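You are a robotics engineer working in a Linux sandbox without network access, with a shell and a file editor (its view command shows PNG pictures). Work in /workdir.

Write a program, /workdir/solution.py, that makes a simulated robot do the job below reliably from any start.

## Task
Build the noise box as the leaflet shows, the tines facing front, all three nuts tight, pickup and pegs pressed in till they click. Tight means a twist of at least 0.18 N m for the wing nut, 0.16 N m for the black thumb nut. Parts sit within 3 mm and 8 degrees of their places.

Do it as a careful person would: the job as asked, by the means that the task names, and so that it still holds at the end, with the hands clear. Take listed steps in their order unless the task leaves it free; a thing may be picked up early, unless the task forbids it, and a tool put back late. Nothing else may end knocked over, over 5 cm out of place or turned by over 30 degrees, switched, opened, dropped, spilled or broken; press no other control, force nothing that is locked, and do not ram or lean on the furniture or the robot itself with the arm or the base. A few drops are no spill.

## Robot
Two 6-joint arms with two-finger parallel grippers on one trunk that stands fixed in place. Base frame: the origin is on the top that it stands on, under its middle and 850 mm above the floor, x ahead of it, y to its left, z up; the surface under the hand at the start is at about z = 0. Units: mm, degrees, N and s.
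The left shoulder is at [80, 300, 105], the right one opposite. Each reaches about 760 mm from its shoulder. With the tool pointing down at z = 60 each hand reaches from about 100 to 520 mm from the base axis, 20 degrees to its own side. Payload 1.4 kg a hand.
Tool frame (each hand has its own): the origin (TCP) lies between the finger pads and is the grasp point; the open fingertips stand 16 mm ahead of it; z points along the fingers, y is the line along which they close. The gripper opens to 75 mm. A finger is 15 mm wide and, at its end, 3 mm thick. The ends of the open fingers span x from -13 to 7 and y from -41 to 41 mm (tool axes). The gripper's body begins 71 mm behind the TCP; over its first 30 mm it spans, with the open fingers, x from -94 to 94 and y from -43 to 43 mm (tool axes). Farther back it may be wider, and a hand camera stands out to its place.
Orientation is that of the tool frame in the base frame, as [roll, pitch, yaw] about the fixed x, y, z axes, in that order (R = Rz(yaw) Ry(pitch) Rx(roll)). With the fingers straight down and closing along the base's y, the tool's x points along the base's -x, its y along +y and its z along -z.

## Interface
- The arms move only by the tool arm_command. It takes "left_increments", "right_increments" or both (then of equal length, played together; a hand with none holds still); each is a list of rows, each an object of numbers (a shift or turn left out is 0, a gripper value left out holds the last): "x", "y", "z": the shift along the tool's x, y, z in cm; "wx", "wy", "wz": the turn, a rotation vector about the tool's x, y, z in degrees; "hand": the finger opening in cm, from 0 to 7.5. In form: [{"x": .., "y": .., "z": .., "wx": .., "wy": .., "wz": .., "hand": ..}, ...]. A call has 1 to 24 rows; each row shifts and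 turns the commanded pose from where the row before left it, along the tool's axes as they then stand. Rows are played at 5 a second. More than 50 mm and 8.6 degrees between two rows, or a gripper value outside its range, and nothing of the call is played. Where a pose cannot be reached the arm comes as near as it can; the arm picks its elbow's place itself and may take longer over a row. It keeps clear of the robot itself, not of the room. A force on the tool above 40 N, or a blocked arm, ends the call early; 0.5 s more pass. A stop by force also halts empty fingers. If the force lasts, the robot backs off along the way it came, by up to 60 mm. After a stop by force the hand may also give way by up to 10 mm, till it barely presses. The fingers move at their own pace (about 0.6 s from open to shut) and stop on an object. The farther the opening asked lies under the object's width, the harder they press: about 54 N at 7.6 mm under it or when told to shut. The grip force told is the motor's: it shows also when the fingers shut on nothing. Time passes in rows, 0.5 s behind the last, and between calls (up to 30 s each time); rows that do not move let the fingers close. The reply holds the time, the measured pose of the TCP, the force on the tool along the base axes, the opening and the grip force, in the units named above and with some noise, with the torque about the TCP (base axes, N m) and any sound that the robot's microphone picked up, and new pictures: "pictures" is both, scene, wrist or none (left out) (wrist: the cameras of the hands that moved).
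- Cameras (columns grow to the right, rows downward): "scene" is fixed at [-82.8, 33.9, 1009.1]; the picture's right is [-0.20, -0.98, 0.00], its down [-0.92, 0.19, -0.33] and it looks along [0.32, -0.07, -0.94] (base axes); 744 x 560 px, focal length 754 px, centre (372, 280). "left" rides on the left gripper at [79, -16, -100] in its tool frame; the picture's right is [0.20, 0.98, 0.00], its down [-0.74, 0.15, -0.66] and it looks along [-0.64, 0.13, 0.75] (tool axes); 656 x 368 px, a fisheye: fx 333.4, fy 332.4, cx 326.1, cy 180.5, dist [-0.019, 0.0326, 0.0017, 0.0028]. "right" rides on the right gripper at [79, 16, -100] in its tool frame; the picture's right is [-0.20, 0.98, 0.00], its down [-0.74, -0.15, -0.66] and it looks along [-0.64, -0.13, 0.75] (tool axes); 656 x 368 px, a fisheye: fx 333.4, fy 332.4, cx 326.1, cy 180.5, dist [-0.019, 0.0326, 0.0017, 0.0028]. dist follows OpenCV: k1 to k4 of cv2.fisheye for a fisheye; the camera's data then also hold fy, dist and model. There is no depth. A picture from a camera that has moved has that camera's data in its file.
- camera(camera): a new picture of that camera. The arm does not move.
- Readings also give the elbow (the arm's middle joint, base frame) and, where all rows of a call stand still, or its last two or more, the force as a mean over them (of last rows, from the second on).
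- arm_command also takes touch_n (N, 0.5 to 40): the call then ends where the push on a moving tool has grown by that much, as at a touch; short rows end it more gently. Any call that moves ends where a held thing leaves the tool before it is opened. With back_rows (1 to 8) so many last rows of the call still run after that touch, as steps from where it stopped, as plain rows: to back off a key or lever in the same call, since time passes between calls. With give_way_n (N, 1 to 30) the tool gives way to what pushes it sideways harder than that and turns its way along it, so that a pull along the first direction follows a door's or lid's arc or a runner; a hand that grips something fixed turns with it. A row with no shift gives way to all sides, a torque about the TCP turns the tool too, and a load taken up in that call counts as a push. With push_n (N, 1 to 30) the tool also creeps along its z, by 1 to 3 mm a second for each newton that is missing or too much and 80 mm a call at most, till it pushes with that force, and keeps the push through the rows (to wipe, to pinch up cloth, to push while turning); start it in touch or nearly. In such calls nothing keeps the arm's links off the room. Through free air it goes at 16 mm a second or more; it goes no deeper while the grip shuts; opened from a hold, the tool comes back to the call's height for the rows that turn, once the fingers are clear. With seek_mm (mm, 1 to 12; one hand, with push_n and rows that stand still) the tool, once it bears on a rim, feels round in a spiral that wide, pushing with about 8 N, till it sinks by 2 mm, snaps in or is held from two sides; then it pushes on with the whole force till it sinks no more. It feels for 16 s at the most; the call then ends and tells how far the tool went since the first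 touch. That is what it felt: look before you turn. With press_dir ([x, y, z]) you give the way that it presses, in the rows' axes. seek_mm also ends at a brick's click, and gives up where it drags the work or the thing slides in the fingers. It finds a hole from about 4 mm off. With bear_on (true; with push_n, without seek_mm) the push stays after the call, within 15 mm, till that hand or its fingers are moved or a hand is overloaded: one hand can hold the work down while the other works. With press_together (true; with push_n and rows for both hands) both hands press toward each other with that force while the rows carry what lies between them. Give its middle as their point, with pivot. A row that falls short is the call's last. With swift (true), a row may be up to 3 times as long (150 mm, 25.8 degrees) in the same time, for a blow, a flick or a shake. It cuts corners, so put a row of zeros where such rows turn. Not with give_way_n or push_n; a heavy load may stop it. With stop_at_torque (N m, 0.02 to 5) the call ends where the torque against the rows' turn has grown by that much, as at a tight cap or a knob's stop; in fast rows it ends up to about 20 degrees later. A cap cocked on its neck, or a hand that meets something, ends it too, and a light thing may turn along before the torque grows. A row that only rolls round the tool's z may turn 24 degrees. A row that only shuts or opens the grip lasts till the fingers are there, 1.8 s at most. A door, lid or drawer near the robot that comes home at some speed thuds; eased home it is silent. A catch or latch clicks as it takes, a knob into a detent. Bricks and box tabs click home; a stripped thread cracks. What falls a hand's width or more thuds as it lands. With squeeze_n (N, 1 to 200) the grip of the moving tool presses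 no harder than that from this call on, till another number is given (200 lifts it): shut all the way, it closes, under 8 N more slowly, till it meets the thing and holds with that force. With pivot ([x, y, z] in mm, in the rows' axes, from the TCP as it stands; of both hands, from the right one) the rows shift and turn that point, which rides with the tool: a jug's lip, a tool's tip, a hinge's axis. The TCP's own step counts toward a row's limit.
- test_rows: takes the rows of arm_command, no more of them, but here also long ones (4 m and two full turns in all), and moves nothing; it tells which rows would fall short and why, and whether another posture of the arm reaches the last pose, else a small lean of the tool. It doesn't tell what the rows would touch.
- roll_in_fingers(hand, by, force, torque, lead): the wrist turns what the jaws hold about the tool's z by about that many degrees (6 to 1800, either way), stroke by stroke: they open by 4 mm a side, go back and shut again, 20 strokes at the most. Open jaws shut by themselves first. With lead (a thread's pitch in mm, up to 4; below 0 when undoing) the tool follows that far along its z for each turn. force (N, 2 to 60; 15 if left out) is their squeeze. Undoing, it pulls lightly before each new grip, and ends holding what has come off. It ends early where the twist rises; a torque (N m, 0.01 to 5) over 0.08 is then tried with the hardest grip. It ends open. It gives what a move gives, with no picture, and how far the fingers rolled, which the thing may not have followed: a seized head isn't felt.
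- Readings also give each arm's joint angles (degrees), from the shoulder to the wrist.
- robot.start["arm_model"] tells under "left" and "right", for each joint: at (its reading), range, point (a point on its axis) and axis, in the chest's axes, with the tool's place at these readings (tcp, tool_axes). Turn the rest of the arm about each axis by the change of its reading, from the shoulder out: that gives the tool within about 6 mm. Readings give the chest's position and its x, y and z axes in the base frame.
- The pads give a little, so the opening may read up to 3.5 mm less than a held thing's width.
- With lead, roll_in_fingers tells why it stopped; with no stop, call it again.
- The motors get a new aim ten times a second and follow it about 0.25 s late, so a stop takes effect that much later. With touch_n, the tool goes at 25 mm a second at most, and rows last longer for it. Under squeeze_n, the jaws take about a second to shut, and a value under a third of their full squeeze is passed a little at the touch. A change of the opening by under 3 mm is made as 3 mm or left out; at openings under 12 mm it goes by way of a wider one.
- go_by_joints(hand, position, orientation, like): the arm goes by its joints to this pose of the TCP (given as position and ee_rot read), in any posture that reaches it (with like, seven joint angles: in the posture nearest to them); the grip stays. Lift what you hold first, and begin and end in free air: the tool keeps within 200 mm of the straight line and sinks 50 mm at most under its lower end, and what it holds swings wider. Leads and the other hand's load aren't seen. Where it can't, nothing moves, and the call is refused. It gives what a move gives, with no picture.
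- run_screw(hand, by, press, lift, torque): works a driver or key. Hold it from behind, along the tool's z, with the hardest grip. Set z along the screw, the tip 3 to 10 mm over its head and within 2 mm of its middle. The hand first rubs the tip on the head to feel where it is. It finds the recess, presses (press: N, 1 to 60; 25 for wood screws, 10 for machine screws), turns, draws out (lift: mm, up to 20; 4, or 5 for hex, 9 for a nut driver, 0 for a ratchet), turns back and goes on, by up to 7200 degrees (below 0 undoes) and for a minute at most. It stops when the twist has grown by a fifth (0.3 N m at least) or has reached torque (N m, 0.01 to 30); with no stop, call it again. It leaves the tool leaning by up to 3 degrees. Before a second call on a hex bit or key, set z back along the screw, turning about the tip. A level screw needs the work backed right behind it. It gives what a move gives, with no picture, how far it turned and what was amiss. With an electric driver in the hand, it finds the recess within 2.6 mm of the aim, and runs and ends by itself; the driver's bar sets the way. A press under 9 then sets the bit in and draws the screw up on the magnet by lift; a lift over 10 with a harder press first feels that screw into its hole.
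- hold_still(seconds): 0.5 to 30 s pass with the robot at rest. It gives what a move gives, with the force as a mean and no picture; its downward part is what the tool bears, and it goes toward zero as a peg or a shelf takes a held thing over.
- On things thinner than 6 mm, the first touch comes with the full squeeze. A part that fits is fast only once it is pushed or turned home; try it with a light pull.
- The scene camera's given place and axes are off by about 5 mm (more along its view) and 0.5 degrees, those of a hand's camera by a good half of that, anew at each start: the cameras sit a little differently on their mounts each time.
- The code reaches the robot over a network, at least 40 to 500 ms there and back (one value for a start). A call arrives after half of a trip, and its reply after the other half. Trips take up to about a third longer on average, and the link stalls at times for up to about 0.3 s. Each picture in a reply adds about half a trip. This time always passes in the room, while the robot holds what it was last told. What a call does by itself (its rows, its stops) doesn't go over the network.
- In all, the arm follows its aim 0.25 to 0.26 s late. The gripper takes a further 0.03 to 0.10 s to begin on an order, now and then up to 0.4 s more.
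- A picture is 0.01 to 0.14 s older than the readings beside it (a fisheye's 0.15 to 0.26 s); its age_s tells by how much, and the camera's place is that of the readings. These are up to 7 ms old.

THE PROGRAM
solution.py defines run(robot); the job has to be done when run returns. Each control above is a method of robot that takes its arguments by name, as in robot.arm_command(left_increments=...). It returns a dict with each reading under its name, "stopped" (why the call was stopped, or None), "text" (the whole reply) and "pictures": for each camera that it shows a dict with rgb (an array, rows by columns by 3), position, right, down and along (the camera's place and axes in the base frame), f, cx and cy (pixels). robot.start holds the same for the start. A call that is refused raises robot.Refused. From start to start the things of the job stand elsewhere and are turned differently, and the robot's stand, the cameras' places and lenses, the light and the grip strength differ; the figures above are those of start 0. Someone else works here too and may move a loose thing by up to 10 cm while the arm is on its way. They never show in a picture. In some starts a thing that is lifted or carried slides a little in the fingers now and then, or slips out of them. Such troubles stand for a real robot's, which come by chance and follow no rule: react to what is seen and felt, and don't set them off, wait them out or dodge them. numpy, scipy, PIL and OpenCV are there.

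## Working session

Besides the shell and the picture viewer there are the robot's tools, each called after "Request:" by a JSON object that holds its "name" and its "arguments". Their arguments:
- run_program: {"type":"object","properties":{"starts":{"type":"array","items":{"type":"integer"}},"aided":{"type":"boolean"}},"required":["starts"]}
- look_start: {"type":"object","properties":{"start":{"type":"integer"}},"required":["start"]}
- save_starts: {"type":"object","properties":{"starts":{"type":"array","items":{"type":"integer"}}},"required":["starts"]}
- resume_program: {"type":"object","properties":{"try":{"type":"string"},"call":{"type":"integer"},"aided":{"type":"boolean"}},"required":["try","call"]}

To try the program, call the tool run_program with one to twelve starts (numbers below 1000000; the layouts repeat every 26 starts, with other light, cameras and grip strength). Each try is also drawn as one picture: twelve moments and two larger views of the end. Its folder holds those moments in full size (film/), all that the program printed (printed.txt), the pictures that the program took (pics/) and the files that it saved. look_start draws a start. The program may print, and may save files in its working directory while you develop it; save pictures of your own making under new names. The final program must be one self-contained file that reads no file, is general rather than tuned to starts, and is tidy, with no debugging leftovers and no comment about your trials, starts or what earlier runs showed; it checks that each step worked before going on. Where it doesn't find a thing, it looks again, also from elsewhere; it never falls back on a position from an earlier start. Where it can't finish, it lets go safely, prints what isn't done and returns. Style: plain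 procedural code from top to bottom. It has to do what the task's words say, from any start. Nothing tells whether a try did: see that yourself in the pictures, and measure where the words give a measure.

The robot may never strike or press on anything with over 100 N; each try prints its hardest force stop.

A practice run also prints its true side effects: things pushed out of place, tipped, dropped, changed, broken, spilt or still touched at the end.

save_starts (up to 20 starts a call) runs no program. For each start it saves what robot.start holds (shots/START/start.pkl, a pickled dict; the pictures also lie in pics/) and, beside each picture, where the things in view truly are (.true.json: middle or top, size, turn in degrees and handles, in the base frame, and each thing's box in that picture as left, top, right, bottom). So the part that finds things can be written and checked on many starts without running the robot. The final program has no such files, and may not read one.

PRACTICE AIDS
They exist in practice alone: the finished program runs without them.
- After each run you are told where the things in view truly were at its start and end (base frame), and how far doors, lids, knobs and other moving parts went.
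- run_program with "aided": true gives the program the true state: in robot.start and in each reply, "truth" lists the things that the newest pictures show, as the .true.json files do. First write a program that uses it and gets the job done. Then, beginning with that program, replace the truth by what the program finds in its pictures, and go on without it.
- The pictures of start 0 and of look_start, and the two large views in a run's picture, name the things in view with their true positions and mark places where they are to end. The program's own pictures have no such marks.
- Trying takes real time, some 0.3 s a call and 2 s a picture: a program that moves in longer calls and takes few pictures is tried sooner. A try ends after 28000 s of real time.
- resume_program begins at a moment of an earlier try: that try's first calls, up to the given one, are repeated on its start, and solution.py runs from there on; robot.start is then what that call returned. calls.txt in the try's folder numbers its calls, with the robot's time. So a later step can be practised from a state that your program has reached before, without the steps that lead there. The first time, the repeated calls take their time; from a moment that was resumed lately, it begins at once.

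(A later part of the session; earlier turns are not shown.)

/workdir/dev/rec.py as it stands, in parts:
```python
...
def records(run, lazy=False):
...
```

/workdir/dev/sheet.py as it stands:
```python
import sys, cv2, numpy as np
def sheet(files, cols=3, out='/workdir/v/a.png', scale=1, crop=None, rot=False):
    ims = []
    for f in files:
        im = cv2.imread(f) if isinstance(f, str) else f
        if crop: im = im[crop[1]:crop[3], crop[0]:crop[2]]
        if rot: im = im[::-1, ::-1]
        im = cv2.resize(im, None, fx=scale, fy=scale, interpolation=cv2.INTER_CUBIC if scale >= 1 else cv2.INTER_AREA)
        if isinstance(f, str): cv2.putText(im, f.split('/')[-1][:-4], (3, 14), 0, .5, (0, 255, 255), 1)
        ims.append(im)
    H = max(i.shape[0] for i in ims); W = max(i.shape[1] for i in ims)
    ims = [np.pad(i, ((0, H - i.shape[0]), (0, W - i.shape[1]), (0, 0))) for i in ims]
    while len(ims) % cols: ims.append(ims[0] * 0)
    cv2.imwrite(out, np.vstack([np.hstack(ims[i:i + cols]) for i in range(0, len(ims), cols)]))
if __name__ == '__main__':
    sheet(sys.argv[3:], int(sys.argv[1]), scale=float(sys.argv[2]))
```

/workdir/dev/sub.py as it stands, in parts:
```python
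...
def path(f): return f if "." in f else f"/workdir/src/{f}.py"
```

```bash
cd /workdir && cat dev/dbg.py dev/exp10.py dev/rp.py dev/build.py dev/sub.py dev/show.py dev/rec.py; ls runs | tail -20; ls runs/024_start6
```

```text
"""wraps lib functions for logging"""
from tru import *
from rec import Rec
import sys, time, traceback
LOG = {}
def log(*a):
    print(f"[{LOG['R'].n} {session['reply']['time_s']:.0f}s]", *a, file=LOG['f']); LOG['f'].flush()
def wrap_fn(name, after):
    f = getattr(lib, name)
    def g(*a, **k):
        n = LOG['R'].n; r = f(*a, **k); after(r, LOG['R'].n - n, *a, **k); return r
    setattr(lib, name, g)
def fmt(v): return '[' + ' '.join(f'{x:.1f}' for x in np.ravel(v)) + ']'
def hook(robot):
    R = Rec(robot); LOG.update(R=R, f=open('log.txt', 'w'), fits=open('fits.pkl', 'wb'), last=None, quiet=False)
    def a_fit(r, n, picture, shape, X, doubt, blockers=(), reaches=None):
        name = next((k for k, s in SHAPES.items() if s is shape), 'fingers'); h = picture['camera']
        r['count'] = int(r['edge'].get('found', np.zeros(1)).sum()); r['merit'] = lib.merit(picture, name, r) if name in PAINTS else 0
        LOG['last'] = (r, untwist(inverse(X) @ r['pose']))
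        if LOG['quiet'] and r['merit'] < 1.2: return
        pickle.dump(dict(name=name, n=R.n, cam=h, pose=r['pose'], start=X, share=r['share'], merit=r['merit'], pixels=r['edge']['pixels'].astype(np.float32), found=r['edge'].get('found'), k=LOG.get('k' + str(h), 0), quiet=LOG['quiet'],
                         C=camera_pose(picture), seat=camera_seat(h) if h in SIDE else None, opening=arms[h]['opening'] if h in SIDE else None, held=bool(h in SIDE and arms[h]['load']), layout=None if LOG['quiet'] else layout()), LOG['fits']); LOG['fits'].flush()
    wrap_fn('fit', a_fit)
    f0 = lib.sight
    def sight_(*a):
        LOG['quiet'] = True; r = f0(*a); LOG['quiet'] = False; LOG['last'] = None; return r
    lib.sight = sight_
    n0 = lib.notice
    def notice_(p):
        old = dict(things); n0(p)
        log('  notice', '; '.join(f"{k} {fmt(T[:3, 3])}" + (f" moved {length(T[:3, 3] - old[k][:3, 3]):.0f}" if k in old else ' new') for k, T in things.items() if k not in racked and (k not in old or length(T[:3, 3] - old[k][:3, 3]) > 6)))
    lib.notice = notice_
    def a_snap(r, n, cam): LOG['k' + cam] = LOG.get('k' + cam, 0) + 1; LOG['last'] = None
    wrap_fn('snap', a_snap)
    def q(F): return f"{F['share']:.2f}/{F['merit']:.2f} {F['count']}"
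    def a_see(r, n, picture, name, *a, **k):
        if LOG['last']: F, d = LOG['last']; log('  see', name, r, q(F), fmt(d))
        LOG['last'] = None
    wrap_fn('see', a_see)
    def a_load(r, n, picture, *a, **k):
        hand = picture['camera']; F, d = LOG['last']; L = arms[hand]['load']; X = lib.load_in_box(hand)
        log('  load', r, q(F), fmt(d), 'rel', fmt(untwist(inverse(shift(*SEATS[L['name']]) @ pose(rz(L['turn']))) @ X)), 'open', arms[hand]['opening'], 'F', fmt(session['reply'][hand + '_wrist_force']))
    wrap_fn('see_load', a_load)
    def a_mounted(r, n, picture, name, *a, **k):
        F, d = LOG['last']; log('  mounted', name, r, q(F), 'z', f'{mounted[name][2, 3] - SEATS[name][2]:.1f} yaw {yaw_of(mounted[name]):.0f}')
    wrap_fn('see_mounted', a_mounted)
    wrap_fn('turn_nut', lambda r, n, hand, name: log(' turned', hand, f'{r[0]:.0f}', r[1], n, 'Tz', session['reply'][hand + '_wrist_torque'][2], 'box', fmt(belief['mean'][SLOT['box']])))
    wrap_fn('settle', lambda r, n, hand, T, tol, point=(0, 0, 0), *a, **k: log(' settle', r, n, fmt(miss(hand, T, point))))
    wrap_fn('dip', lambda r, n, hand, d: log(' dip', f'{d:.1f}', r))
    wrap_fn('glide', lambda r, n, hand, T, *a, **k: log(' glide', r, fmt(miss(hand, T, (0, 0, 0)))))
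    wrap_fn('travel', lambda r, n, hand, q, *a, **k: log(' travel', hand, r, fmt(true_tool(hand)[:3, 3])))
    wrap_fn('plan_grip', lambda r, n, name, *a, **k: log('PLAN', name, r and (r['hand'], 'tilt %.0f' % np.degrees(np.arccos(min(1, -r['grip'][2, 2]))), r['turn'])))
    nd = lib.need
    def need_(done, c):
        if not done: log('TROUBLE', c)
        nd(done, c)
    lib.need = need_
    def a_note(r, n, reply):
        for l in reply.get('text', '').split('\n'):
            if 'heard' in l: log('SOUND', l, 'F', fmt(reply['left_wrist_force']), fmt(reply['right_wrist_force']))
        if reply.get('stopped'): log('STOP', reply['stopped'][:90])
    wrap_fn('note', a_note)
    return R


def truth_now(robot):
    return robot.camera(camera='scene').get('truth')
def save(tag=''):
    pickle.dump((belief, arms, things, mounted, {k: v for k, v in session.items() if k not in ('robot', 'reply')}, racked, clicked), open(f'state{LOG["R"].n + LOG.get("base", 0)}.pkl', 'wb')); log('STATE', LOG['R'].n + LOG.get('base', 0), tag)
def restore(R, run, n):
    import glob
    S = pickle.load(open(glob.glob(f'/workdir/runs/{run}*/state{n}.pkl')[0], 'rb'))
    for d, s in zip((belief, arms, things, mounted, session), S): d.update(s)
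    racked.intersection_update(S[5]); clicked.update(S[6] if len(S) > 6 else ()); session.update(robot=R, reply=dict(R.start, time_s=R.start.get('time_s', 0))); LOG['base'] = n
from dbg import *
def run(robot):
    R = hook(robot); begin(R); lib.survey()
    names = list(SEATS)
    for name in names[5:10] + names[4:5] + names[10:]:
        save('before ' + name)
        if not lib.attempt(name): print('GAVE UP', name, R.n); break
    for h in SIDE: lib.park(h)
    for t in truth_now(R): print(t['name'], t['foot_top_z'], t['tilt'], end='; ')
"""replay from a saved state"""
from dbg import *
from rec import *
import os
def replay(run, n):
    R = Replay(run); os.makedirs('/tmp/rp', exist_ok=True); os.chdir('/tmp/rp')
    LOG.update(R=R, f=sys.stdout, fits=open('fits.pkl', 'wb'), last=None, quiet=False)
    R.n = n; R.start = full(R.R[max(k for k in range(n + 1) if 'time_s' in R.R[k][2] and R.R[k][0] != 'camera')][2]); restore(R, run, n); LOG['base'] = 0
    return R
import glob
src = ''.join(open(f).read() for f in sorted(glob.glob('/workdir/src/[a-z]_*.py')))
open('/workdir/dev/lib.py', 'w').write(src)
def sub(f, *pairs):
    f = path(f); s = open(f).read()
    for a, b in zip(pairs[::2], pairs[1::2]):
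        assert a in s, (f, a); s = s.replace(a, b)
    open(f, 'w').write(s)
def swap(f, name, text):
    """replace a whole top-level function"""
    import re
    f = path(f); s = open(f).read(); m = re.search(rf'^def {name}\(.*?(?=^\S|\Z)', s, re.S | re.M); assert m, name
    end = re.search(r'^\S', s[m.start() + 4:][s[m.start() + 4:].index('\n'):], re.M)
    stop = m.start() + 4 + s[m.start() + 4:].index('\n') + end.start() if end else len(s)
    open(f, 'w').write(s[:m.start()] + (text.strip('\n') + '\n\n\n' if text.strip() else '') + s[stop:])
def path(f): return f if "." in f else f"/workdir/src/{f}.py"
"""show.py run cols size  n[:name] ...  -> crops of the fits made after call n"""
import sys, pickle, glob, cv2, numpy as np
from sheet import sheet
def fits(run):
    run = glob.glob(f'/workdir/runs/{run}*')[0]; f = open(run + '/fits.pkl', 'rb'); out = []
    files = {c: sorted(glob.glob(f'{run}/pics/*_{c}.png'), key=lambda x: int(x.split('/')[-1].split('_')[0])) for c in ('left', 'right', 'scene')}
    while True:
        try: d = pickle.load(f)
        except Exception: return out
        if d['cam'] and d['k'] < len(files[d['cam']]): d['file'] = files[d['cam']][d['k']]; out.append(d)
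def tile(ds, size, dots=True, margin=14, gamma=.75, whole=False):
    im = cv2.imread(ds[0]['file']); im = (255 * (im / 255.) ** gamma).astype(np.uint8); uv = ds[-1]['pixels']
    if whole or not len(uv): k = size / im.shape[1]; o = np.zeros(2); out = (size, int(im.shape[0] * k))
    else: c = (uv.min(0) + uv.max(0)) / 2; r = int(np.ptp(uv, axis=0).max() / 2 + margin); o = np.round(c - r); k = size / (2 * r); out = (size, size)
    im = cv2.warpAffine(im, np.array([[k, 0, (0.5 - o[0]) * k - .5], [0, k, (0.5 - o[1]) * k - .5]]), out, flags=cv2.INTER_CUBIC)
    for d in ds if dots else []:
        for u, r in zip(d['pixels'], d['found'] if d['found'] is not None else np.zeros(len(d['pixels']))):
            cv2.circle(im, tuple(np.round(((u - o + .5) * k - .5) * 8).astype(int).tolist()), 8, (0, 255, 0) if r else (0, 0, 255), -1, cv2.LINE_AA, 3)
    cv2.putText(im, f"{ds[-1]['n']} {ds[-1]['name']} {ds[-1]['share']:.2f}", (3, 14), 0, .45, (0, 255, 255), 1); return im
if __name__ == '__main__':
    F = fits(sys.argv[1]); ims = []
    for a in sys.argv[4:]:
        whole, dots = 'w' in a, 'r' not in a; n = int(a.strip('wrq')); ds = [d for d in F if d['n'] == n and (d['quiet'] == ('q' in a))]
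        if ds: ims.append(tile(ds, int(sys.argv[3]), dots, whole=whole))
        else: print('no fit at', n)
    sheet(ims, int(sys.argv[2]))
import pickle, glob, cv2, numpy as np, time
class Rec:
    """records every call; notes added with .mark()"""
    def __init__(s, robot):
        s.robot = robot; s.start = robot.start; s.Refused = robot.Refused; s.f = open('rec.pkl', 'wb'); s.n = 0; s.put('start', {}, robot.start)
    def put(s, name, kw, r):
        d = {k: v for k, v in r.items() if k != 'pictures'}
        d['pictures'] = {c: {k: v for k, v in p.items() if k != 'rgb'} for c, p in (r.get('pictures') or {}).items()}
        pickle.dump((name, kw, d), s.f); s.f.flush()
    def mark(s, tag, **kw): pickle.dump(('mark', dict(kw, tag=tag), {'pictures': {}}), s.f); s.f.flush()
    def __getattr__(s, name):
        def call(**kw):
            try: r = getattr(s.robot, name)(**kw)
            except s.Refused as e:
                print('REFUSED', name, e); pickle.dump((name, kw, {'refused': str(e), 'pictures': {}}), s.f); s.f.flush(); raise
            s.n += 1; s.put(name, kw, r)
            if r.get('stopped') or 'out of reach' in r.get('text', ''): print('  !! call', s.n, name, r.get('stopped'), [l for l in r['text'].split('\n') if 'reach' in l][:1])
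            return r
        return call
def records(run, lazy=False):
    run = glob.glob(f'/workdir/runs/{run}*')[0]; out = []; f = open(run + '/rec.pkl', 'rb')
    files = {c: sorted(glob.glob(f'{run}/pics/*_{c}.png'), key=lambda x: int(x.split('/')[-1].split('_')[0])) for c in ('left', 'right', 'scene')}
    while True:
        try: name, kw, d = pickle.load(f)
        except Exception: break
        for c, p in d['pictures'].items(): p['file'] = files[c].pop(0) if files[c] else None
        out.append((name, kw, d))
    return out
def full(d):
    d = dict(d); d['pictures'] = {c: dict(p, rgb=cv2.imread(p['file'])[:, :, ::-1].copy()) for c, p in d['pictures'].items()}
    return d
class End(BaseException): pass
class Replay:
    class Refused(Exception): pass
    def __init__(s, run):
        s.R = [r for r in records(run) if r[0] != 'mark']; s.start = full(s.R[0][2]); s.n = 0
    def mark(s, *a, **k): pass
    def __getattr__(s, name):
        def call(**kw):
            s.n += 1
            if s.n >= len(s.R) or s.R[s.n][0] != name: raise End(f'{s.n} wanted {name}')
            if 'refused' in s.R[s.n][2]: raise s.Refused(s.R[s.n][2]['refused'])
            return full(s.R[s.n][2])
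        return call
019_start39
019_start44
019_start46
019_start49
019_start51
019_start53
020_start13
020_start17
020_start3
020_start6
021_start17
022_start13
022_start17
022_start3
022_start6
023_start3
024_start11
024_start17
024_start25
024_start6
calls.txt
film
film.png
fits.pkl
log.txt
pics
printed.txt
rec.pkl
solution.py
state120.pkl
state147.pkl
state179.pkl
state32.pkl
state329.pkl
state363.pkl
state59.pkl
```

```bash
cd /workdir && grep -n "TROUBLE\|STATE\|SOUND\|STOP" runs/024_start6/log.txt | cut -c1-200 | tail -50
```

```text
27:[32 79s] STATE 32 before black sleeve
59:[59 132s] STATE 59 before large bell
75:[77 165s] TROUBLE the large bell did not get to its place
79:[81 170s] TROUBLE the large bell did not get to its place
116:[120 245s] STATE 120 before white sleeve
151:[147 296s] STATE 147 before small bell
183:[179 351s] STATE 179 before thumb nut
210:[203 404s] STOP stopped in row 20 (right hand): the torque grew by the amount asked; the commanded pose is
259:[320 744s] STOP stopped in row 17 (right hand): the torque grew by the amount asked; the commanded pose is
263:[329 756s] STATE 329 before pickup
295:[359 814s] SOUND heard: snap F [-0.1 -0.2 0.6] [1.0 1.6 19.2]
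298:[363 819s] STATE 363 before red peg
344:[407 916s] TROUBLE the red peg does not click
417:[465 1006s] TROUBLE the red peg does not go on
479:[541 1206s] TROUBLE the red peg is not found
537:[609 1376s] TROUBLE the red peg is not found
595:[677 1545s] TROUBLE the red peg is not found
653:[745 1713s] TROUBLE the red peg is not found
711:[813 1884s] TROUBLE the red peg is not found
770:[883 2059s] TROUBLE the red peg is not found
```

```bash
cd /workdir && sed -n 59,82p runs/024_start6/log.txt | cut -c1-200; echo ....; sed -n 298,420p runs/024_start6/log.txt | cut -c1-170
```

```text
[59 132s] STATE 59 before large bell
[59 132s] PLAN large bell ('right', 'tilt 0', -165)
[62 142s]  travel right True [179.0 -296.1 75.2]
[63 142s]   notice large bell [148.0 -301.6 0.0] moved 31
[63 142s] PLAN large bell ('right', 'tilt 8', -150)
[65 148s]  travel right True [150.7 -302.8 74.2]
[66 148s]   notice white sleeve [179.4 -208.4 0.0] moved 26
[66 148s]   see large bell True 0.97/1.96 112 [-0.2 0.4 1.5 -0.3 -0.2 0.0]
[68 152s]   see large bell True 0.96/1.91 132 [-0.5 0.4 1.8 -0.5 -0.2 0.0]
[69 155s]  glide True [0.3 0.3 -0.5 -0.3 -0.4 -0.3]
[70 155s]   see large bell True 0.90/1.72 135 [-0.3 0.9 1.5 -0.4 -0.3 -0.0]
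[72 160s]  settle True 2 [-0.3 -0.1 0.1 -0.2 -0.9 -0.0]
[73 160s]   see large bell True 0.89/1.71 135 [-0.3 0.1 0.5 -0.6 -0.3 -0.0]
[76 165s]  glide True [-0.6 0.7 1.1 0.1 0.4 0.2]
[77 165s]   load True 0.93/1.84 129 [-0.4 0.3 -0.1 -0.1 -0.3 -0.0] rel [-161.7 180.1 -27.0 -0.7 0.4 -118.6] open 54.0 F [-0.1 0.5 -0.8]
[77 165s]  travel right False [150.6 -304.2 44.4]
[77 165s] TROUBLE the large bell did not get to its place
[80 170s]  glide True [-1.2 0.4 0.6 0.2 0.4 0.1]
[81 170s]   load True 0.91/1.84 128 [0.0 -0.0 -0.1 -0.1 -0.1 0.0] rel [-162.7 179.2 -3.8 -1.2 0.4 -118.7] open 54.0 F [0.1 -0.4 -0.1]
[81 170s]  travel right False [151.7 -304.6 67.7]
[81 170s] TROUBLE the large bell did not get to its place
[84 175s]  glide True [0.7 -0.4 0.4 0.1 0.3 -0.0]
[85 178s]  travel right True [151.2 -303.9 46.1]
[86 181s]  glide True [-0.6 -0.1 -0.7 -0.2 -0.4 -0.1]
....
[363 819s] STATE 363 before red peg
[363 819s] PLAN red peg ('left', 'tilt 24', 135)
[364 828s]  travel right True [271.4 -304.2 340.2]
[367 837s]  travel left True [299.5 241.7 118.1]
[368 837s]   see box True 0.87/1.42 225 [1.2 -2.2 -2.6 0.1 0.3 0.4]
[368 837s]   notice 
[368 837s]   see red peg True 0.84/1.53 37 [-0.0 -0.2 -2.1 0.0 0.0 0.0]
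[370 841s]   see box True 0.84/1.37 238 [1.2 -0.2 -0.0 -0.0 -0.1 -0.0]
[370 841s]   see red peg True 0.84/1.47 46 [0.6 0.6 -1.2 0.1 0.1 -0.0]
[371 844s]  glide True [-0.2 -0.6 1.0 0.3 -0.4 -0.3]
[372 844s]   see box True 0.86/1.36 235 [1.0 -0.2 -0.5 -0.1 -0.1 -0.0]
[372 844s]   see red peg True 0.85/1.41 56 [-0.5 -0.2 -0.9 0.0 0.1 0.0]
[375 851s]  settle True 3 [-0.3 0.0 -0.1 -0.6 -0.3 0.1]
[376 851s]   see box True 0.86/1.38 237 [0.8 -0.9 -0.2 -0.0 -0.0 -0.1]
[376 851s]   see red peg True 0.84/1.36 58 [-0.4 -0.3 -0.8 0.0 0.0 0.0]
[378 853s]   see box True 0.86/1.38 235 [0.2 -0.2 -0.3 -0.0 -0.0 -0.0]
[379 856s]  glide True [1.1 0.1 -0.9 0.0 -0.1 -0.0]
[380 856s]   see box True 0.86/1.38 244 [-0.1 -0.0 -0.5 0.1 0.1 -0.0]
[380 856s]   load True 0.67/1.22 29 [-0.0 0.0 0.1 0.1 0.5 0.0] rel [65.5 91.6 -0.7 0.5 0.2 -116.3] open 13.4 F [0.5 0.2 -0.2]
[383 874s]  travel left True [310.1 109.4 110.3]
[384 874s]   see box True 0.96/1.84 371 [-0.3 2.3 4.1 0.2 -1.1 0.0]
[384 874s]   load True 0.79/1.29 34 [0.0 -0.0 0.0 -0.1 0.1 -0.0] rel [-4.1 3.2 18.9 0.6 0.5 0.2] open 13.4 F [-0.4 -0.6 -1.5]
[386 879s]  settle True 2 [-0.9 0.4 -0.6 -0.6 0.3 -1.9]
[387 879s]   see box True 0.81/1.68 310 [1.7 -2.1 1.7 0.1 -0.6 -0.4]
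[387 879s]   load True 0.81/1.45 35 [-0.0 -0.0 0.0 -0.0 0.0 -0.0] rel [2.1 -2.0 19.2 -1.3 -0.6 2.1] open 13.4 F [0.7 -1.5 -0.5]
[388 881s]  settle True 1 [0.7 0.5 0.8 -0.1 -0.3 -2.5]
[389 881s]   see box True 0.80/1.67 313 [-0.0 -0.0 0.8 0.1 -0.3 -0.2]
[389 881s]   load True 0.77/1.26 33 [-0.0 0.0 0.0 -0.0 0.1 -0.0] rel [-1.3 -1.3 17.9 -1.3 0.4 2.6] open 13.4 F [-0.2 1.3 -1.6]
[391 886s]  settle True 2 [0.1 0.1 1.0 -0.4 -0.4 -2.1]
[392 886s]   see box True 0.92/1.80 361 [0.2 -0.2 0.9 -0.0 -0.6 -0.0]
[392 886s]   load True 0.74/1.37 32 [-0.0 -0.0 -0.0 -0.0 0.1 -0.0] rel [-0.2 -1.0 14.9 -0.5 0.1 2.1] open 13.4 F [0.1 0.9 -0.7]
[393 889s]  dip 12.9 True
[394 889s]   see box True 0.96/1.84 366 [-0.1 -0.1 0.1 -0.0 -0.6 0.0]
[394 889s]   load True 0.79/1.50 34 [-0.0 -0.0 0.0 -0.0 0.1 -0.0] rel [-0.1 0.2 8.6 0.9 -0.1 2.2] open 13.4 F [-1.8 0.1 3.9]
[395 892s]  dip -10.4 True
[396 892s]   see box True 0.96/1.84 374 [0.3 0.3 1.3 0.0 -0.6 -0.0]
[396 892s]   load True 0.73/1.30 32 [-0.1 0.0 -0.0 0.0 0.1 -0.0] rel [-0.6 -1.9 15.5 -0.5 0.2 2.1] open 13.4 F [0.4 -0.8 -0.5]
[397 895s]  settle True 1 [0.2 0.1 0.5 -0.1 0.2 -3.8]
[398 895s]   see box True 0.91/1.79 358 [-0.2 -0.1 0.7 -0.0 -0.5 -0.0]
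[398 895s]   load True 0.77/1.36 34 [-0.2 -0.0 -0.0 -0.0 0.2 -0.0] rel [-0.6 -1.2 15.3 -1.2 0.0 3.8] open 13.4 F [0.5 -0.3 -0.7]
[399 898s]  dip 13.3 True
[400 898s]   see box True 0.95/1.82 365 [-0.3 -0.1 0.1 -0.1 -0.4 0.1]
[400 898s]   load True 0.73/1.43 32 [-0.1 0.0 0.0 0.0 0.1 -0.0] rel [-0.3 -0.1 8.3 0.3 -0.2 3.7] open 13.4 F [-0.8 0.0 2.8]
[401 902s]  glide True [-1.4 -0.1 -6.8 0.2 0.5 0.1]
[402 902s]   see box True 0.93/1.81 362 [0.0 2.7 1.0 -0.0 -0.7 0.4]
[402 902s]   load True 0.72/1.44 31 [-0.1 -0.1 -0.0 -0.0 0.2 -0.0] rel [-0.4 -0.3 3.6 -0.3 -0.2 -0.4] open 13.4 F [0.5 -1.6 3.7]
[407 916s] TROUBLE the red peg does not click
[409 920s]  glide True [1.1 0.5 2.2 -0.2 -0.6 0.1]
[411 921s]   see box True 0.94/1.74 144 [1.2 -0.3 0.4 -0.1 -0.0 -0.0]
[411 921s]   load True 0.96/1.91 27 [0.7 0.1 0.4 0.4 -0.8 -0.0] rel [7.2 0.1 24.0 -1.2 -0.3 -6.8] open 13.5 F [0.2 -1.1 0.4]
[412 924s]  travel left True [315.8 105.7 106.6]
[413 924s]   see box True 0.97/1.81 175 [0.5 -0.3 -0.1 -0.2 0.2 -0.1]
[413 924s]   load True 0.96/1.91 27 [0.0 -0.0 0.0 0.0 -0.0 0.0] rel [-2.2 -4.2 21.3 -1.0 0.5 -0.1] open 13.5 F [0.9 0.0 -0.2]
[414 927s]  settle True 1 [0.7 0.3 0.8 0.4 -0.7 -2.3]
[415 927s]   see box True 0.97/1.79 173 [1.5 -2.1 -0.2 -0.2 0.2 -0.4]
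[415 927s]   load True 0.96/1.91 27 [0.0 -0.0 0.0 0.0 -0.0 0.0] rel [0.5 -1.3 18.2 -1.6 0.9 2.5] open 13.5 F [-0.3 1.3 -0.6]
[417 932s]  settle True 2 [0.1 -0.1 1.1 0.5 -0.7 -2.5]
[418 932s]   see box True 0.97/1.80 184 [0.3 -0.2 -0.4 -0.1 0.2 -0.1]
[418 932s]   load True 0.96/1.93 27 [0.0 -0.0 0.0 0.0 -0.0 0.0] rel [-0.1 -0.8 14.9 -1.0 1.1 2.5] open 13.5 F [0.3 0.9 0.2]
[419 935s]  dip 12.9 True
[420 935s]   see box True 0.95/1.78 179 [0.0 0.1 -0.7 -0.1 0.1 0.1]
[420 935s]   load True 0.93/1.89 26 [0.0 0.0 0.0 -0.0 0.0 0.0] rel [1.1 0.8 9.4 0.4 0.6 2.4] open 13.5 F [-2.2 1.1 4.4]
[421 938s]  dip -9.6 True
[422 938s]   see box True 0.97/1.81 180 [0.3 0.2 0.1 -0.1 0.1 0.0]
[422 938s]   load True 0.89/1.84 25 [0.0 0.0 -0.0 0.0 -0.0 0.0] rel [1.1 -0.4 15.6 -0.6 0.7 2.3] open 13.5 F [1.4 -1.7 -0.9]
[423 941s]  settle True 1 [-0.5 0.1 -1.8 0.1 -0.1 -2.1]
[424 941s]   see box True 0.95/1.78 171 [-0.4 0.2 -0.3 -0.1 0.2 0.0]
[424 941s]   load True 0.89/1.84 25 [0.0 -0.0 0.0 -0.0 -0.0 0.0] rel [-0.5 -2.2 20.7 -1.8 0.5 2.1] open 13.5 F [-0.5 0.4 -0.6]
[425 944s]  settle True 1 [-0.1 0.1 -0.7 0.2 0.1 -2.5]
[426 944s]   see box True 0.95/1.79 177 [-0.1 0.1 -0.3 -0.1 0.1 -0.0]
[426 944s]   load True 0.93/1.88 26 [0.0 0.0 -0.0 -0.0 -0.0 0.0] rel [-0.4 -1.3 16.7 -1.3 0.2 2.5] open 13.5 F [0.4 -0.3 0.1]
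[427 947s]  dip 14.7 True
[428 947s]   see box True 0.96/1.80 183 [0.3 -0.3 -0.7 -0.1 0.2 -0.0]
[428 947s]   load True 0.96/1.92 27 [0.0 0.0 0.0 -0.0 0.0 0.0] rel [0.2 0.4 9.5 0.2 -0.2 2.4] open 13.5 F [-1.7 0.7 3.9]
[429 950s]  dip -9.5 True
[430 950s]   see box True 0.97/1.80 183 [0.3 0.1 0.1 -0.1 0.1 -0.0]
[430 950s]   load True 0.96/1.91 27 [0.0 -0.0 -0.0 0.0 -0.0 0.0] rel [0.1 -0.9 16.0 -1.0 -0.1 2.4] open 13.5 F [1.6 -0.8 -0.1]
[431 954s]  dip 14.0 True
[432 954s]   see box True 0.95/1.79 181 [-0.3 -0.1 -0.7 -0.1 0.1 -0.0]
[432 954s]   load True 0.96/1.94 27 [0.0 -0.0 0.0 -0.0 -0.0 0.0] rel [0.4 0.5 9.6 0.3 -0.4 2.4] open 13.5 F [-0.4 0.3 3.6]
[433 957s]  dip -9.4 True
[434 957s]   see box True 0.97/1.80 179 [0.4 0.2 -0.0 -0.1 0.1 -0.0]
[434 957s]   load True 0.96/1.93 27 [0.0 -0.0 -0.0 -0.0 -0.0 0.0] rel [0.1 -1.0 17.0 -1.2 -0.1 2.3] open 13.5 F [1.5 -1.3 -0.6]
[435 960s]  settle True 1 [0.1 -0.5 -1.5 0.1 0.0 -2.2]
[436 960s]   see box True 0.98/1.82 179 [-0.3 -0.2 -0.2 -0.1 0.2 0.0]
[436 960s]   load True 0.96/1.92 27 [0.0 -0.0 -0.0 -0.0 -0.0 0.0] rel [-1.0 -1.7 19.9 -1.8 0.3 2.2] open 13.5 F [0.2 0.7 -0.5]
[438 964s]  settle True 2 [-0.1 -0.1 -0.7 -0.3 -0.4 -1.5]
[439 964s]   see box True 0.98/1.82 188 [-0.0 0.1 -0.0 -0.0 0.1 -0.0]
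[439 964s]   load True 0.96/1.93 27 [0.0 -0.0 0.0 -0.0 0.0 0.0] rel [-0.9 -1.3 16.1 -0.6 0.3 1.5] open 13.5 F [0.1 0.0 -0.1]
[440 968s]  dip 14.1 True
[441 968s]   see box True 0.97/1.81 183 [-0.0 -0.1 -0.6 -0.1 0.1 0.0]
[441 968s]   load True 0.96/1.93 27 [0.0 -0.0 -0.0 0.0 -0.0 0.0] rel [-0.3 0.2 9.6 0.7 0.0 1.5] open 13.5 F [-2.5 0.7 4.0]
[442 971s]  dip -9.4 True
[443 971s]   see box True 0.95/1.78 180 [0.4 0.2 0.0 -0.0 0.1 -0.0]
[443 971s]   load True 0.96/1.92 27 [0.0 0.0 -0.0 -0.0 -0.0 0.0] rel [-0.5 -1.4 17.5 -0.8 0.2 1.5] open 13.5 F [2.3 -2.1 -0.9]
[448 981s]  settle True 5 [0.3 -0.2 0.7 -0.7 -0.3 -1.0]
[449 981s]   see box True 0.97/1.80 182 [0.3 -0.4 -0.1 -0.1 0.1 -0.1]
[449 981s]   load True 0.96/1.93 27 [0.0 0.0 -0.0 -0.0 -0.0 0.0] rel [0.3 -1.6 15.2 -0.4 -0.1 1.1] open 13.5 F [-0.5 -0.5 -0.4]
[451 986s]  settle True 2 [0.1 -0.2 -1.0 -0.6 -0.4 -0.7]
[452 986s]   see box True 0.96/1.80 181 [-0.2 -0.1 -0.3 -0.1 0.2 -0.1]
[452 986s]   load True 0.96/1.93 27 [0.0 0.0 0.0 0.0 -0.0 0.0] rel [-0.1 -1.8 17.0 -0.4 0.1 0.7] open 13.5 F [1.0 -1.4 0.0]
[453 989s]  dip 15.0 True
[454 989s]   see box True 0.94/1.77 177 [0.1 0.0 -0.4 -0.0 0.1 -0.0]
[454 989s]   load True 0.96/1.94 27 [0.0 0.0 0.0 -0.0 -0.0 0.0] rel [0.3 -0.3 9.9 0.9 -0.2 0.7] open 13.5 F [-2.8 0.3 3.3]
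[455 992s]  dip -9.1 True
[456 992s]   see box True 0.96/1.79 179 [0.4 -0.1 0.2 -0.0 0.1 -0.0]
[456 992s]   load True 0.96/1.93 27 [0.0 0.0 0.0 0.0 -0.0 0.0] rel [0.1 -1.2 15.1 -0.1 -0.0 0.7] open 13.5 F [0.7 -2.3 -1.4]
[457 995s]  settle True 1 [-0.2 0.5 1.0 -0.4 -0.3 -1.5]
[458 995s]   see box True 0.97/1.82 185 [-0.1 0.0 -0.1 -0.0 0.1 0.0]
[458 995s]   load True 0.96/1.94 27 [0.0 0.0 0.0 0.0 -0.0 0.0] rel [-1.0 -1.3 17.9 -1.2 0.2 1.5] open 13.5 F [0.1 -0.1 -0.3]
[460 999s]  settle True 2 [-0.2 0.1 0.4 0.2 1.0 -3.2]
[461 999s]   see box True 0.96/1.80 181 [0.3 -0.2 -0.1 -0.1 0.1 -0.0]
[461 999s]   load True 1.00/1.97 28 [0.0 0.0 0.0 0.0 -0.0 0.0] rel [-0.2 -0.4 15.5 -1.9 -0.4 3.1] open 13.5 F [1.8 -0.6 -0.2]
[462 1003s]  dip 13.5 True
[463 1003s]   see box True 0.97/1.80 181 [-0.2 -0.1 -0.6 -0.2 0.0 0.1]
[463 1003s]   load True 0.96/1.95 27 [0.0 0.0 0.0 -0.0 -0.0 0.0] rel [0.7 1.0 9.5 -0.6 -0.9 3.0] open 13.5 F [-1.7 0.2 5.4]
[464 1006s]  dip -9.5 True
[465 1006s]   see box True 0.96/1.79 178 [0.3 0.4 0.2 0.0 0.1 -0.0]
[465 1006s]   load True 1.00/1.99 28 [0.0 0.0 -0.0 0.0 -0.0 0.0] rel [0.8 -0.3 15.6 -1.7 -0.8 3.0] open 13.5 F [0.9 -1.6 -0.8]
[465 1006s] TROUBLE the red peg does not go on
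[467 1010s]  glide True [-0.0 0.4 3.8 -0.3 -0.2 0.0]
[470 1026s]  travel left True [299.5 235.4 85.9]
[471 1030s]  glide True [-0.8 2.5 -5.3 1.5 0.2 0.3]
```

```bash
cd /workdir && python3 dev/show.py 024_start6 4 380 372 372r 380 380r 392 394 402 402r 411 411r 420 420r && python3 - <<'E'
import sys; sys.path.insert(0,'dev')
from rec import *
R=[r for r in records('024_start6') if r[0]!='mark']
for n in (401,403,404,405,406,407):
    print(n,R[n][0],{k:v for k,v in R[n][1].items() if 'incre' not in k}); print('   ',R[n][2]['text'][:500].replace('\n',' | '))
for n in (376,380,394,400,402,411,420,428):
    for t in R[n][2].get('truth',[]):
        if 'red' in t['name'] or 'box' in t['name']: print(n,t)
E
```

```text
401 arm_command {}
    time_s: 902.0 | left_position: [322.7, 112.7, 95.1] | left_ee_rot: [178.6, -23.6, 57.6] | left_wrist_force: [0.5, -1.6, 3.7] | left_wrist_torque: [-0.02, 0.03, 0.02] | left_opening: 13.4 | left_finger_force: 57.5 | left_joint angles: [53.7, 18.6, 0.0, 97.1, 72.0, 112.4, -67.5] | left_elbow: [122.0, 216.0, 355.1] | right_position: [290.2, -299.9, 349.6] | right_ee_rot: [-179.4, 50.9, -179.4] | right_wrist_force: [0.1, -0.6, 0.5] | right_wrist_torque: [0.01, -0.03, -0.01] | right_opening: 45.2 | right_finger_force: 0.0 | right
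403 arm_command {'push_n': 12, 'press_dir': [-0.39987442068974405, -0.02230133714247886, 0.9162985856366358]}
    time_s: 905.9 | left_position: [323.6, 114.3, 92.1] | left_ee_rot: [178.1, -25.0, 57.3] | left_wrist_force: [-1.6, -4.6, 11.0] | left_mean force: [-1.42, -3.71, 9.59] | left_wrist_torque: [0.04, 0.2, 0.02] | left_opening: 13.4 | left_finger_force: 58.1 | left_joint angles: [54.1, 18.6, 0.0, 98.4, 70.7, 113.9, -67.4] | left_elbow: [120.9, 216.1, 355.0] | right_position: [290.2, -299.9, 349.5] | right_ee_rot: [-179.4, 50.9, -179.4] | right_wrist_force: [0.2, -0.7, 0.3] | right_mean force: [-0.03, -0.27, 0.33] | right_wrist_t
404 arm_command {'push_n': 20, 'press_dir': [-0.42240613211499983, -0.03048625689697795, 0.9058938390849431]}
    time_s: 909.0 | left_position: [324.9, 117.1, 89.7] | left_ee_rot: [177.3, -27.9, 56.5] | left_wrist_force: [-5.4, -6.3, 19.5] | left_mean force: [-4.02, -6.05, 17.22] | left_wrist_torque: [0.13, 0.33, -0.01] | left_opening: 13.5 | left_finger_force: 57.0 | left_joint angles: [54.9, 18.5, 0.0, 100.4, 69.1, 116.9, -67.4] | left_elbow: [120.2, 215.0, 355.0] | right_position: [290.2, -299.8, 349.4] | right_ee_rot: [-179.4, 50.8, -179.4] | right_wrist_force: [0.0, -0.6, 0.3] | right_mean force: [-0.13, -0.34, 0.47] | right_wri
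405 arm_command {'push_n': 30, 'press_dir': [-0.46757725822647267, -0.04237991027539488, 0.8829357002604801]}
    time_s: 912.2 | left_position: [324.7, 120.1, 85.1] | left_ee_rot: [176.8, -32.0, 54.8] | left_wrist_force: [-10.0, -8.1, 28.7] | left_mean force: [-8.22, -7.58, 25.38] | left_wrist_torque: [0.32, 0.37, 0.05] | left_opening: 13.6 | left_finger_force: 56.9 | left_joint angles: [56.3, 18.9, 0.0, 103.1, 67.3, 120.9, -67.3] | left_elbow: [119.0, 211.8, 355.0] | right_position: [290.2, -299.8, 349.3] | right_ee_rot: [-179.4, 50.8, -179.4] | right_wrist_force: [0.4, -1.1, 0.0] | right_mean force: [-0.03, -0.17, 0.22] | right_wri
406 arm_command {'push_n': 30, 'press_dir': [-0.5299422615055718, -0.04653360747175499, 0.846756058641463]}
    time_s: 915.4 | left_position: [325.8, 120.9, 80.7] | left_ee_rot: [177.1, -34.2, 53.8] | left_wrist_force: [-10.8, -8.9, 31.3] | left_mean force: [-10.21, -8.02, 30.01] | left_wrist_torque: [0.41, 0.38, 0.01] | left_opening: 13.8 | left_finger_force: 56.8 | left_joint angles: [56.8, 19.9, 0.0, 104.1, 66.3, 122.9, -67.2] | left_elbow: [120.2, 208.1, 352.9] | right_position: [290.2, -299.8, 349.2] | right_ee_rot: [-179.4, 50.8, -179.4] | right_wrist_force: [-0.4, -0.6, -0.2] | right_mean force: [-0.17, -0.27, 0.46] | right_
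407 go_by_joints {'hand': 'left', 'position': [326.3996098227203, 119.96242193665832, 81.76186558385265], 'orientation': [176.75332146030212, -34.09677889304483, 54.01416454706174]}
    time_s: 916.5 | left_position: [327.3, 119.6, 88.8] | left_ee_rot: [176.4, -34.9, 53.3] | left_wrist_force: [-1.7, -2.7, 4.5] | left_wrist_torque: [0.23, 0.14, -0.07] | left_opening: 13.8 | left_finger_force: 57.5 | left_joint angles: [57.1, 19.1, 0.0, 103.5, 67.1, 123.8, -67.7] | left_elbow: [118.0, 211.0, 354.0] | right_position: [290.2, -300.1, 348.9] | right_ee_rot: [-179.4, 50.8, -179.4] | right_wrist_force: [0.4, -0.2, 1.0] | right_wrist_torque: [-0.03, 0.02, -0.02] | right_opening: 45.2 | right_finger_force: 0.0 | rig
376 {'name': 'noise box body', 'centre': [272.0, 15.0, 55.0], 'size': [260.0, 160.0, 110.0], 'yaw': -90.0, 'tilt': 0, 'foot_top_z': [0.0, 110.0]}
376 {'name': 'red tone peg', 'centre': [309.0, 234.0, 35.0], 'size': [15.0, 15.0, 58.0], 'yaw': -75.0, 'tilt': 0, 'foot_top_z': [6.0, 64.0]}
380 {'name': 'noise box body', 'centre': [272.0, 15.0, 55.0], 'size': [260.0, 160.0, 110.0], 'yaw': -90.0, 'tilt': 0, 'foot_top_z': [0.0, 110.0]}
380 {'name': 'red tone peg', 'centre': [309.0, 234.0, 60.0], 'size': [15.0, 15.0, 58.0], 'yaw': -75.0, 'tilt': 1, 'foot_top_z': [31.0, 89.0]}
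394 {'name': 'noise box body', 'centre': [272.0, 15.0, 55.0], 'size': [260.0, 160.0, 110.0], 'yaw': -90.0, 'tilt': 0, 'foot_top_z': [0.0, 110.0]}
394 {'name': 'red tone peg', 'centre': [326.0, 123.0, 70.0], 'size': [15.0, 15.0, 58.0], 'yaw': 45.0, 'tilt': 1, 'foot_top_z': [41.0, 99.0]}
400 {'name': 'noise box body', 'centre': [272.0, 15.0, 55.0], 'size': [260.0, 160.0, 110.0], 'yaw': -90.0, 'tilt': 0, 'foot_top_z': [0.0, 110.0]}
400 {'name': 'red tone peg', 'centre': [326.0, 123.0, 70.0], 'size': [15.0, 15.0, 58.0], 'yaw': 47.0, 'tilt': 1, 'foot_top_z': [41.0, 99.0]}
402 {'name': 'noise box body', 'centre': [272.0, 15.0, 55.0], 'size': [260.0, 160.0, 110.0], 'yaw': -90.0, 'tilt': 0, 'foot_top_z': [0.0, 110.0]}
402 {'name': 'red tone peg', 'centre': [326.0, 123.0, 66.0], 'size': [15.0, 15.0, 58.0], 'yaw': 43.0, 'tilt': 2, 'foot_top_z': [37.0, 95.0]}
411 {'name': 'noise box body', 'centre': [272.0, 15.0, 55.0], 'size': [260.0, 160.0, 110.0], 'yaw': -90.0, 'tilt': 0, 'foot_top_z': [0.0, 110.0]}
411 {'name': 'red tone peg', 'centre': [328.0, 126.0, 86.0], 'size': [15.0, 15.0, 58.0], 'yaw': 43.0, 'tilt': 8, 'foot_top_z': [56.0, 116.0]}
420 {'name': 'noise box body', 'centre': [272.0, 15.0, 55.0], 'size': [260.0, 160.0, 110.0], 'yaw': -90.0, 'tilt': 0, 'foot_top_z': [0.0, 110.0]}
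420 {'name': 'red tone peg', 'centre': [325.0, 121.0, 72.0], 'size': [15.0, 15.0, 58.0], 'yaw': 52.0, 'tilt': 10, 'foot_top_z': [42.0, 102.0]}
428 {'name': 'noise box body', 'centre': [272.0, 15.0, 55.0], 'size': [260.0, 160.0, 110.0], 'yaw': -90.0, 'tilt': 0, 'foot_top_z': [0.0, 110.0]}
428 {'name': 'red tone peg', 'centre': [324.0, 120.0, 72.0], 'size': [15.0, 15.0, 58.0], 'yaw': 52.0, 'tilt': 9, 'foot_top_z': [42.0, 102.0]}
```

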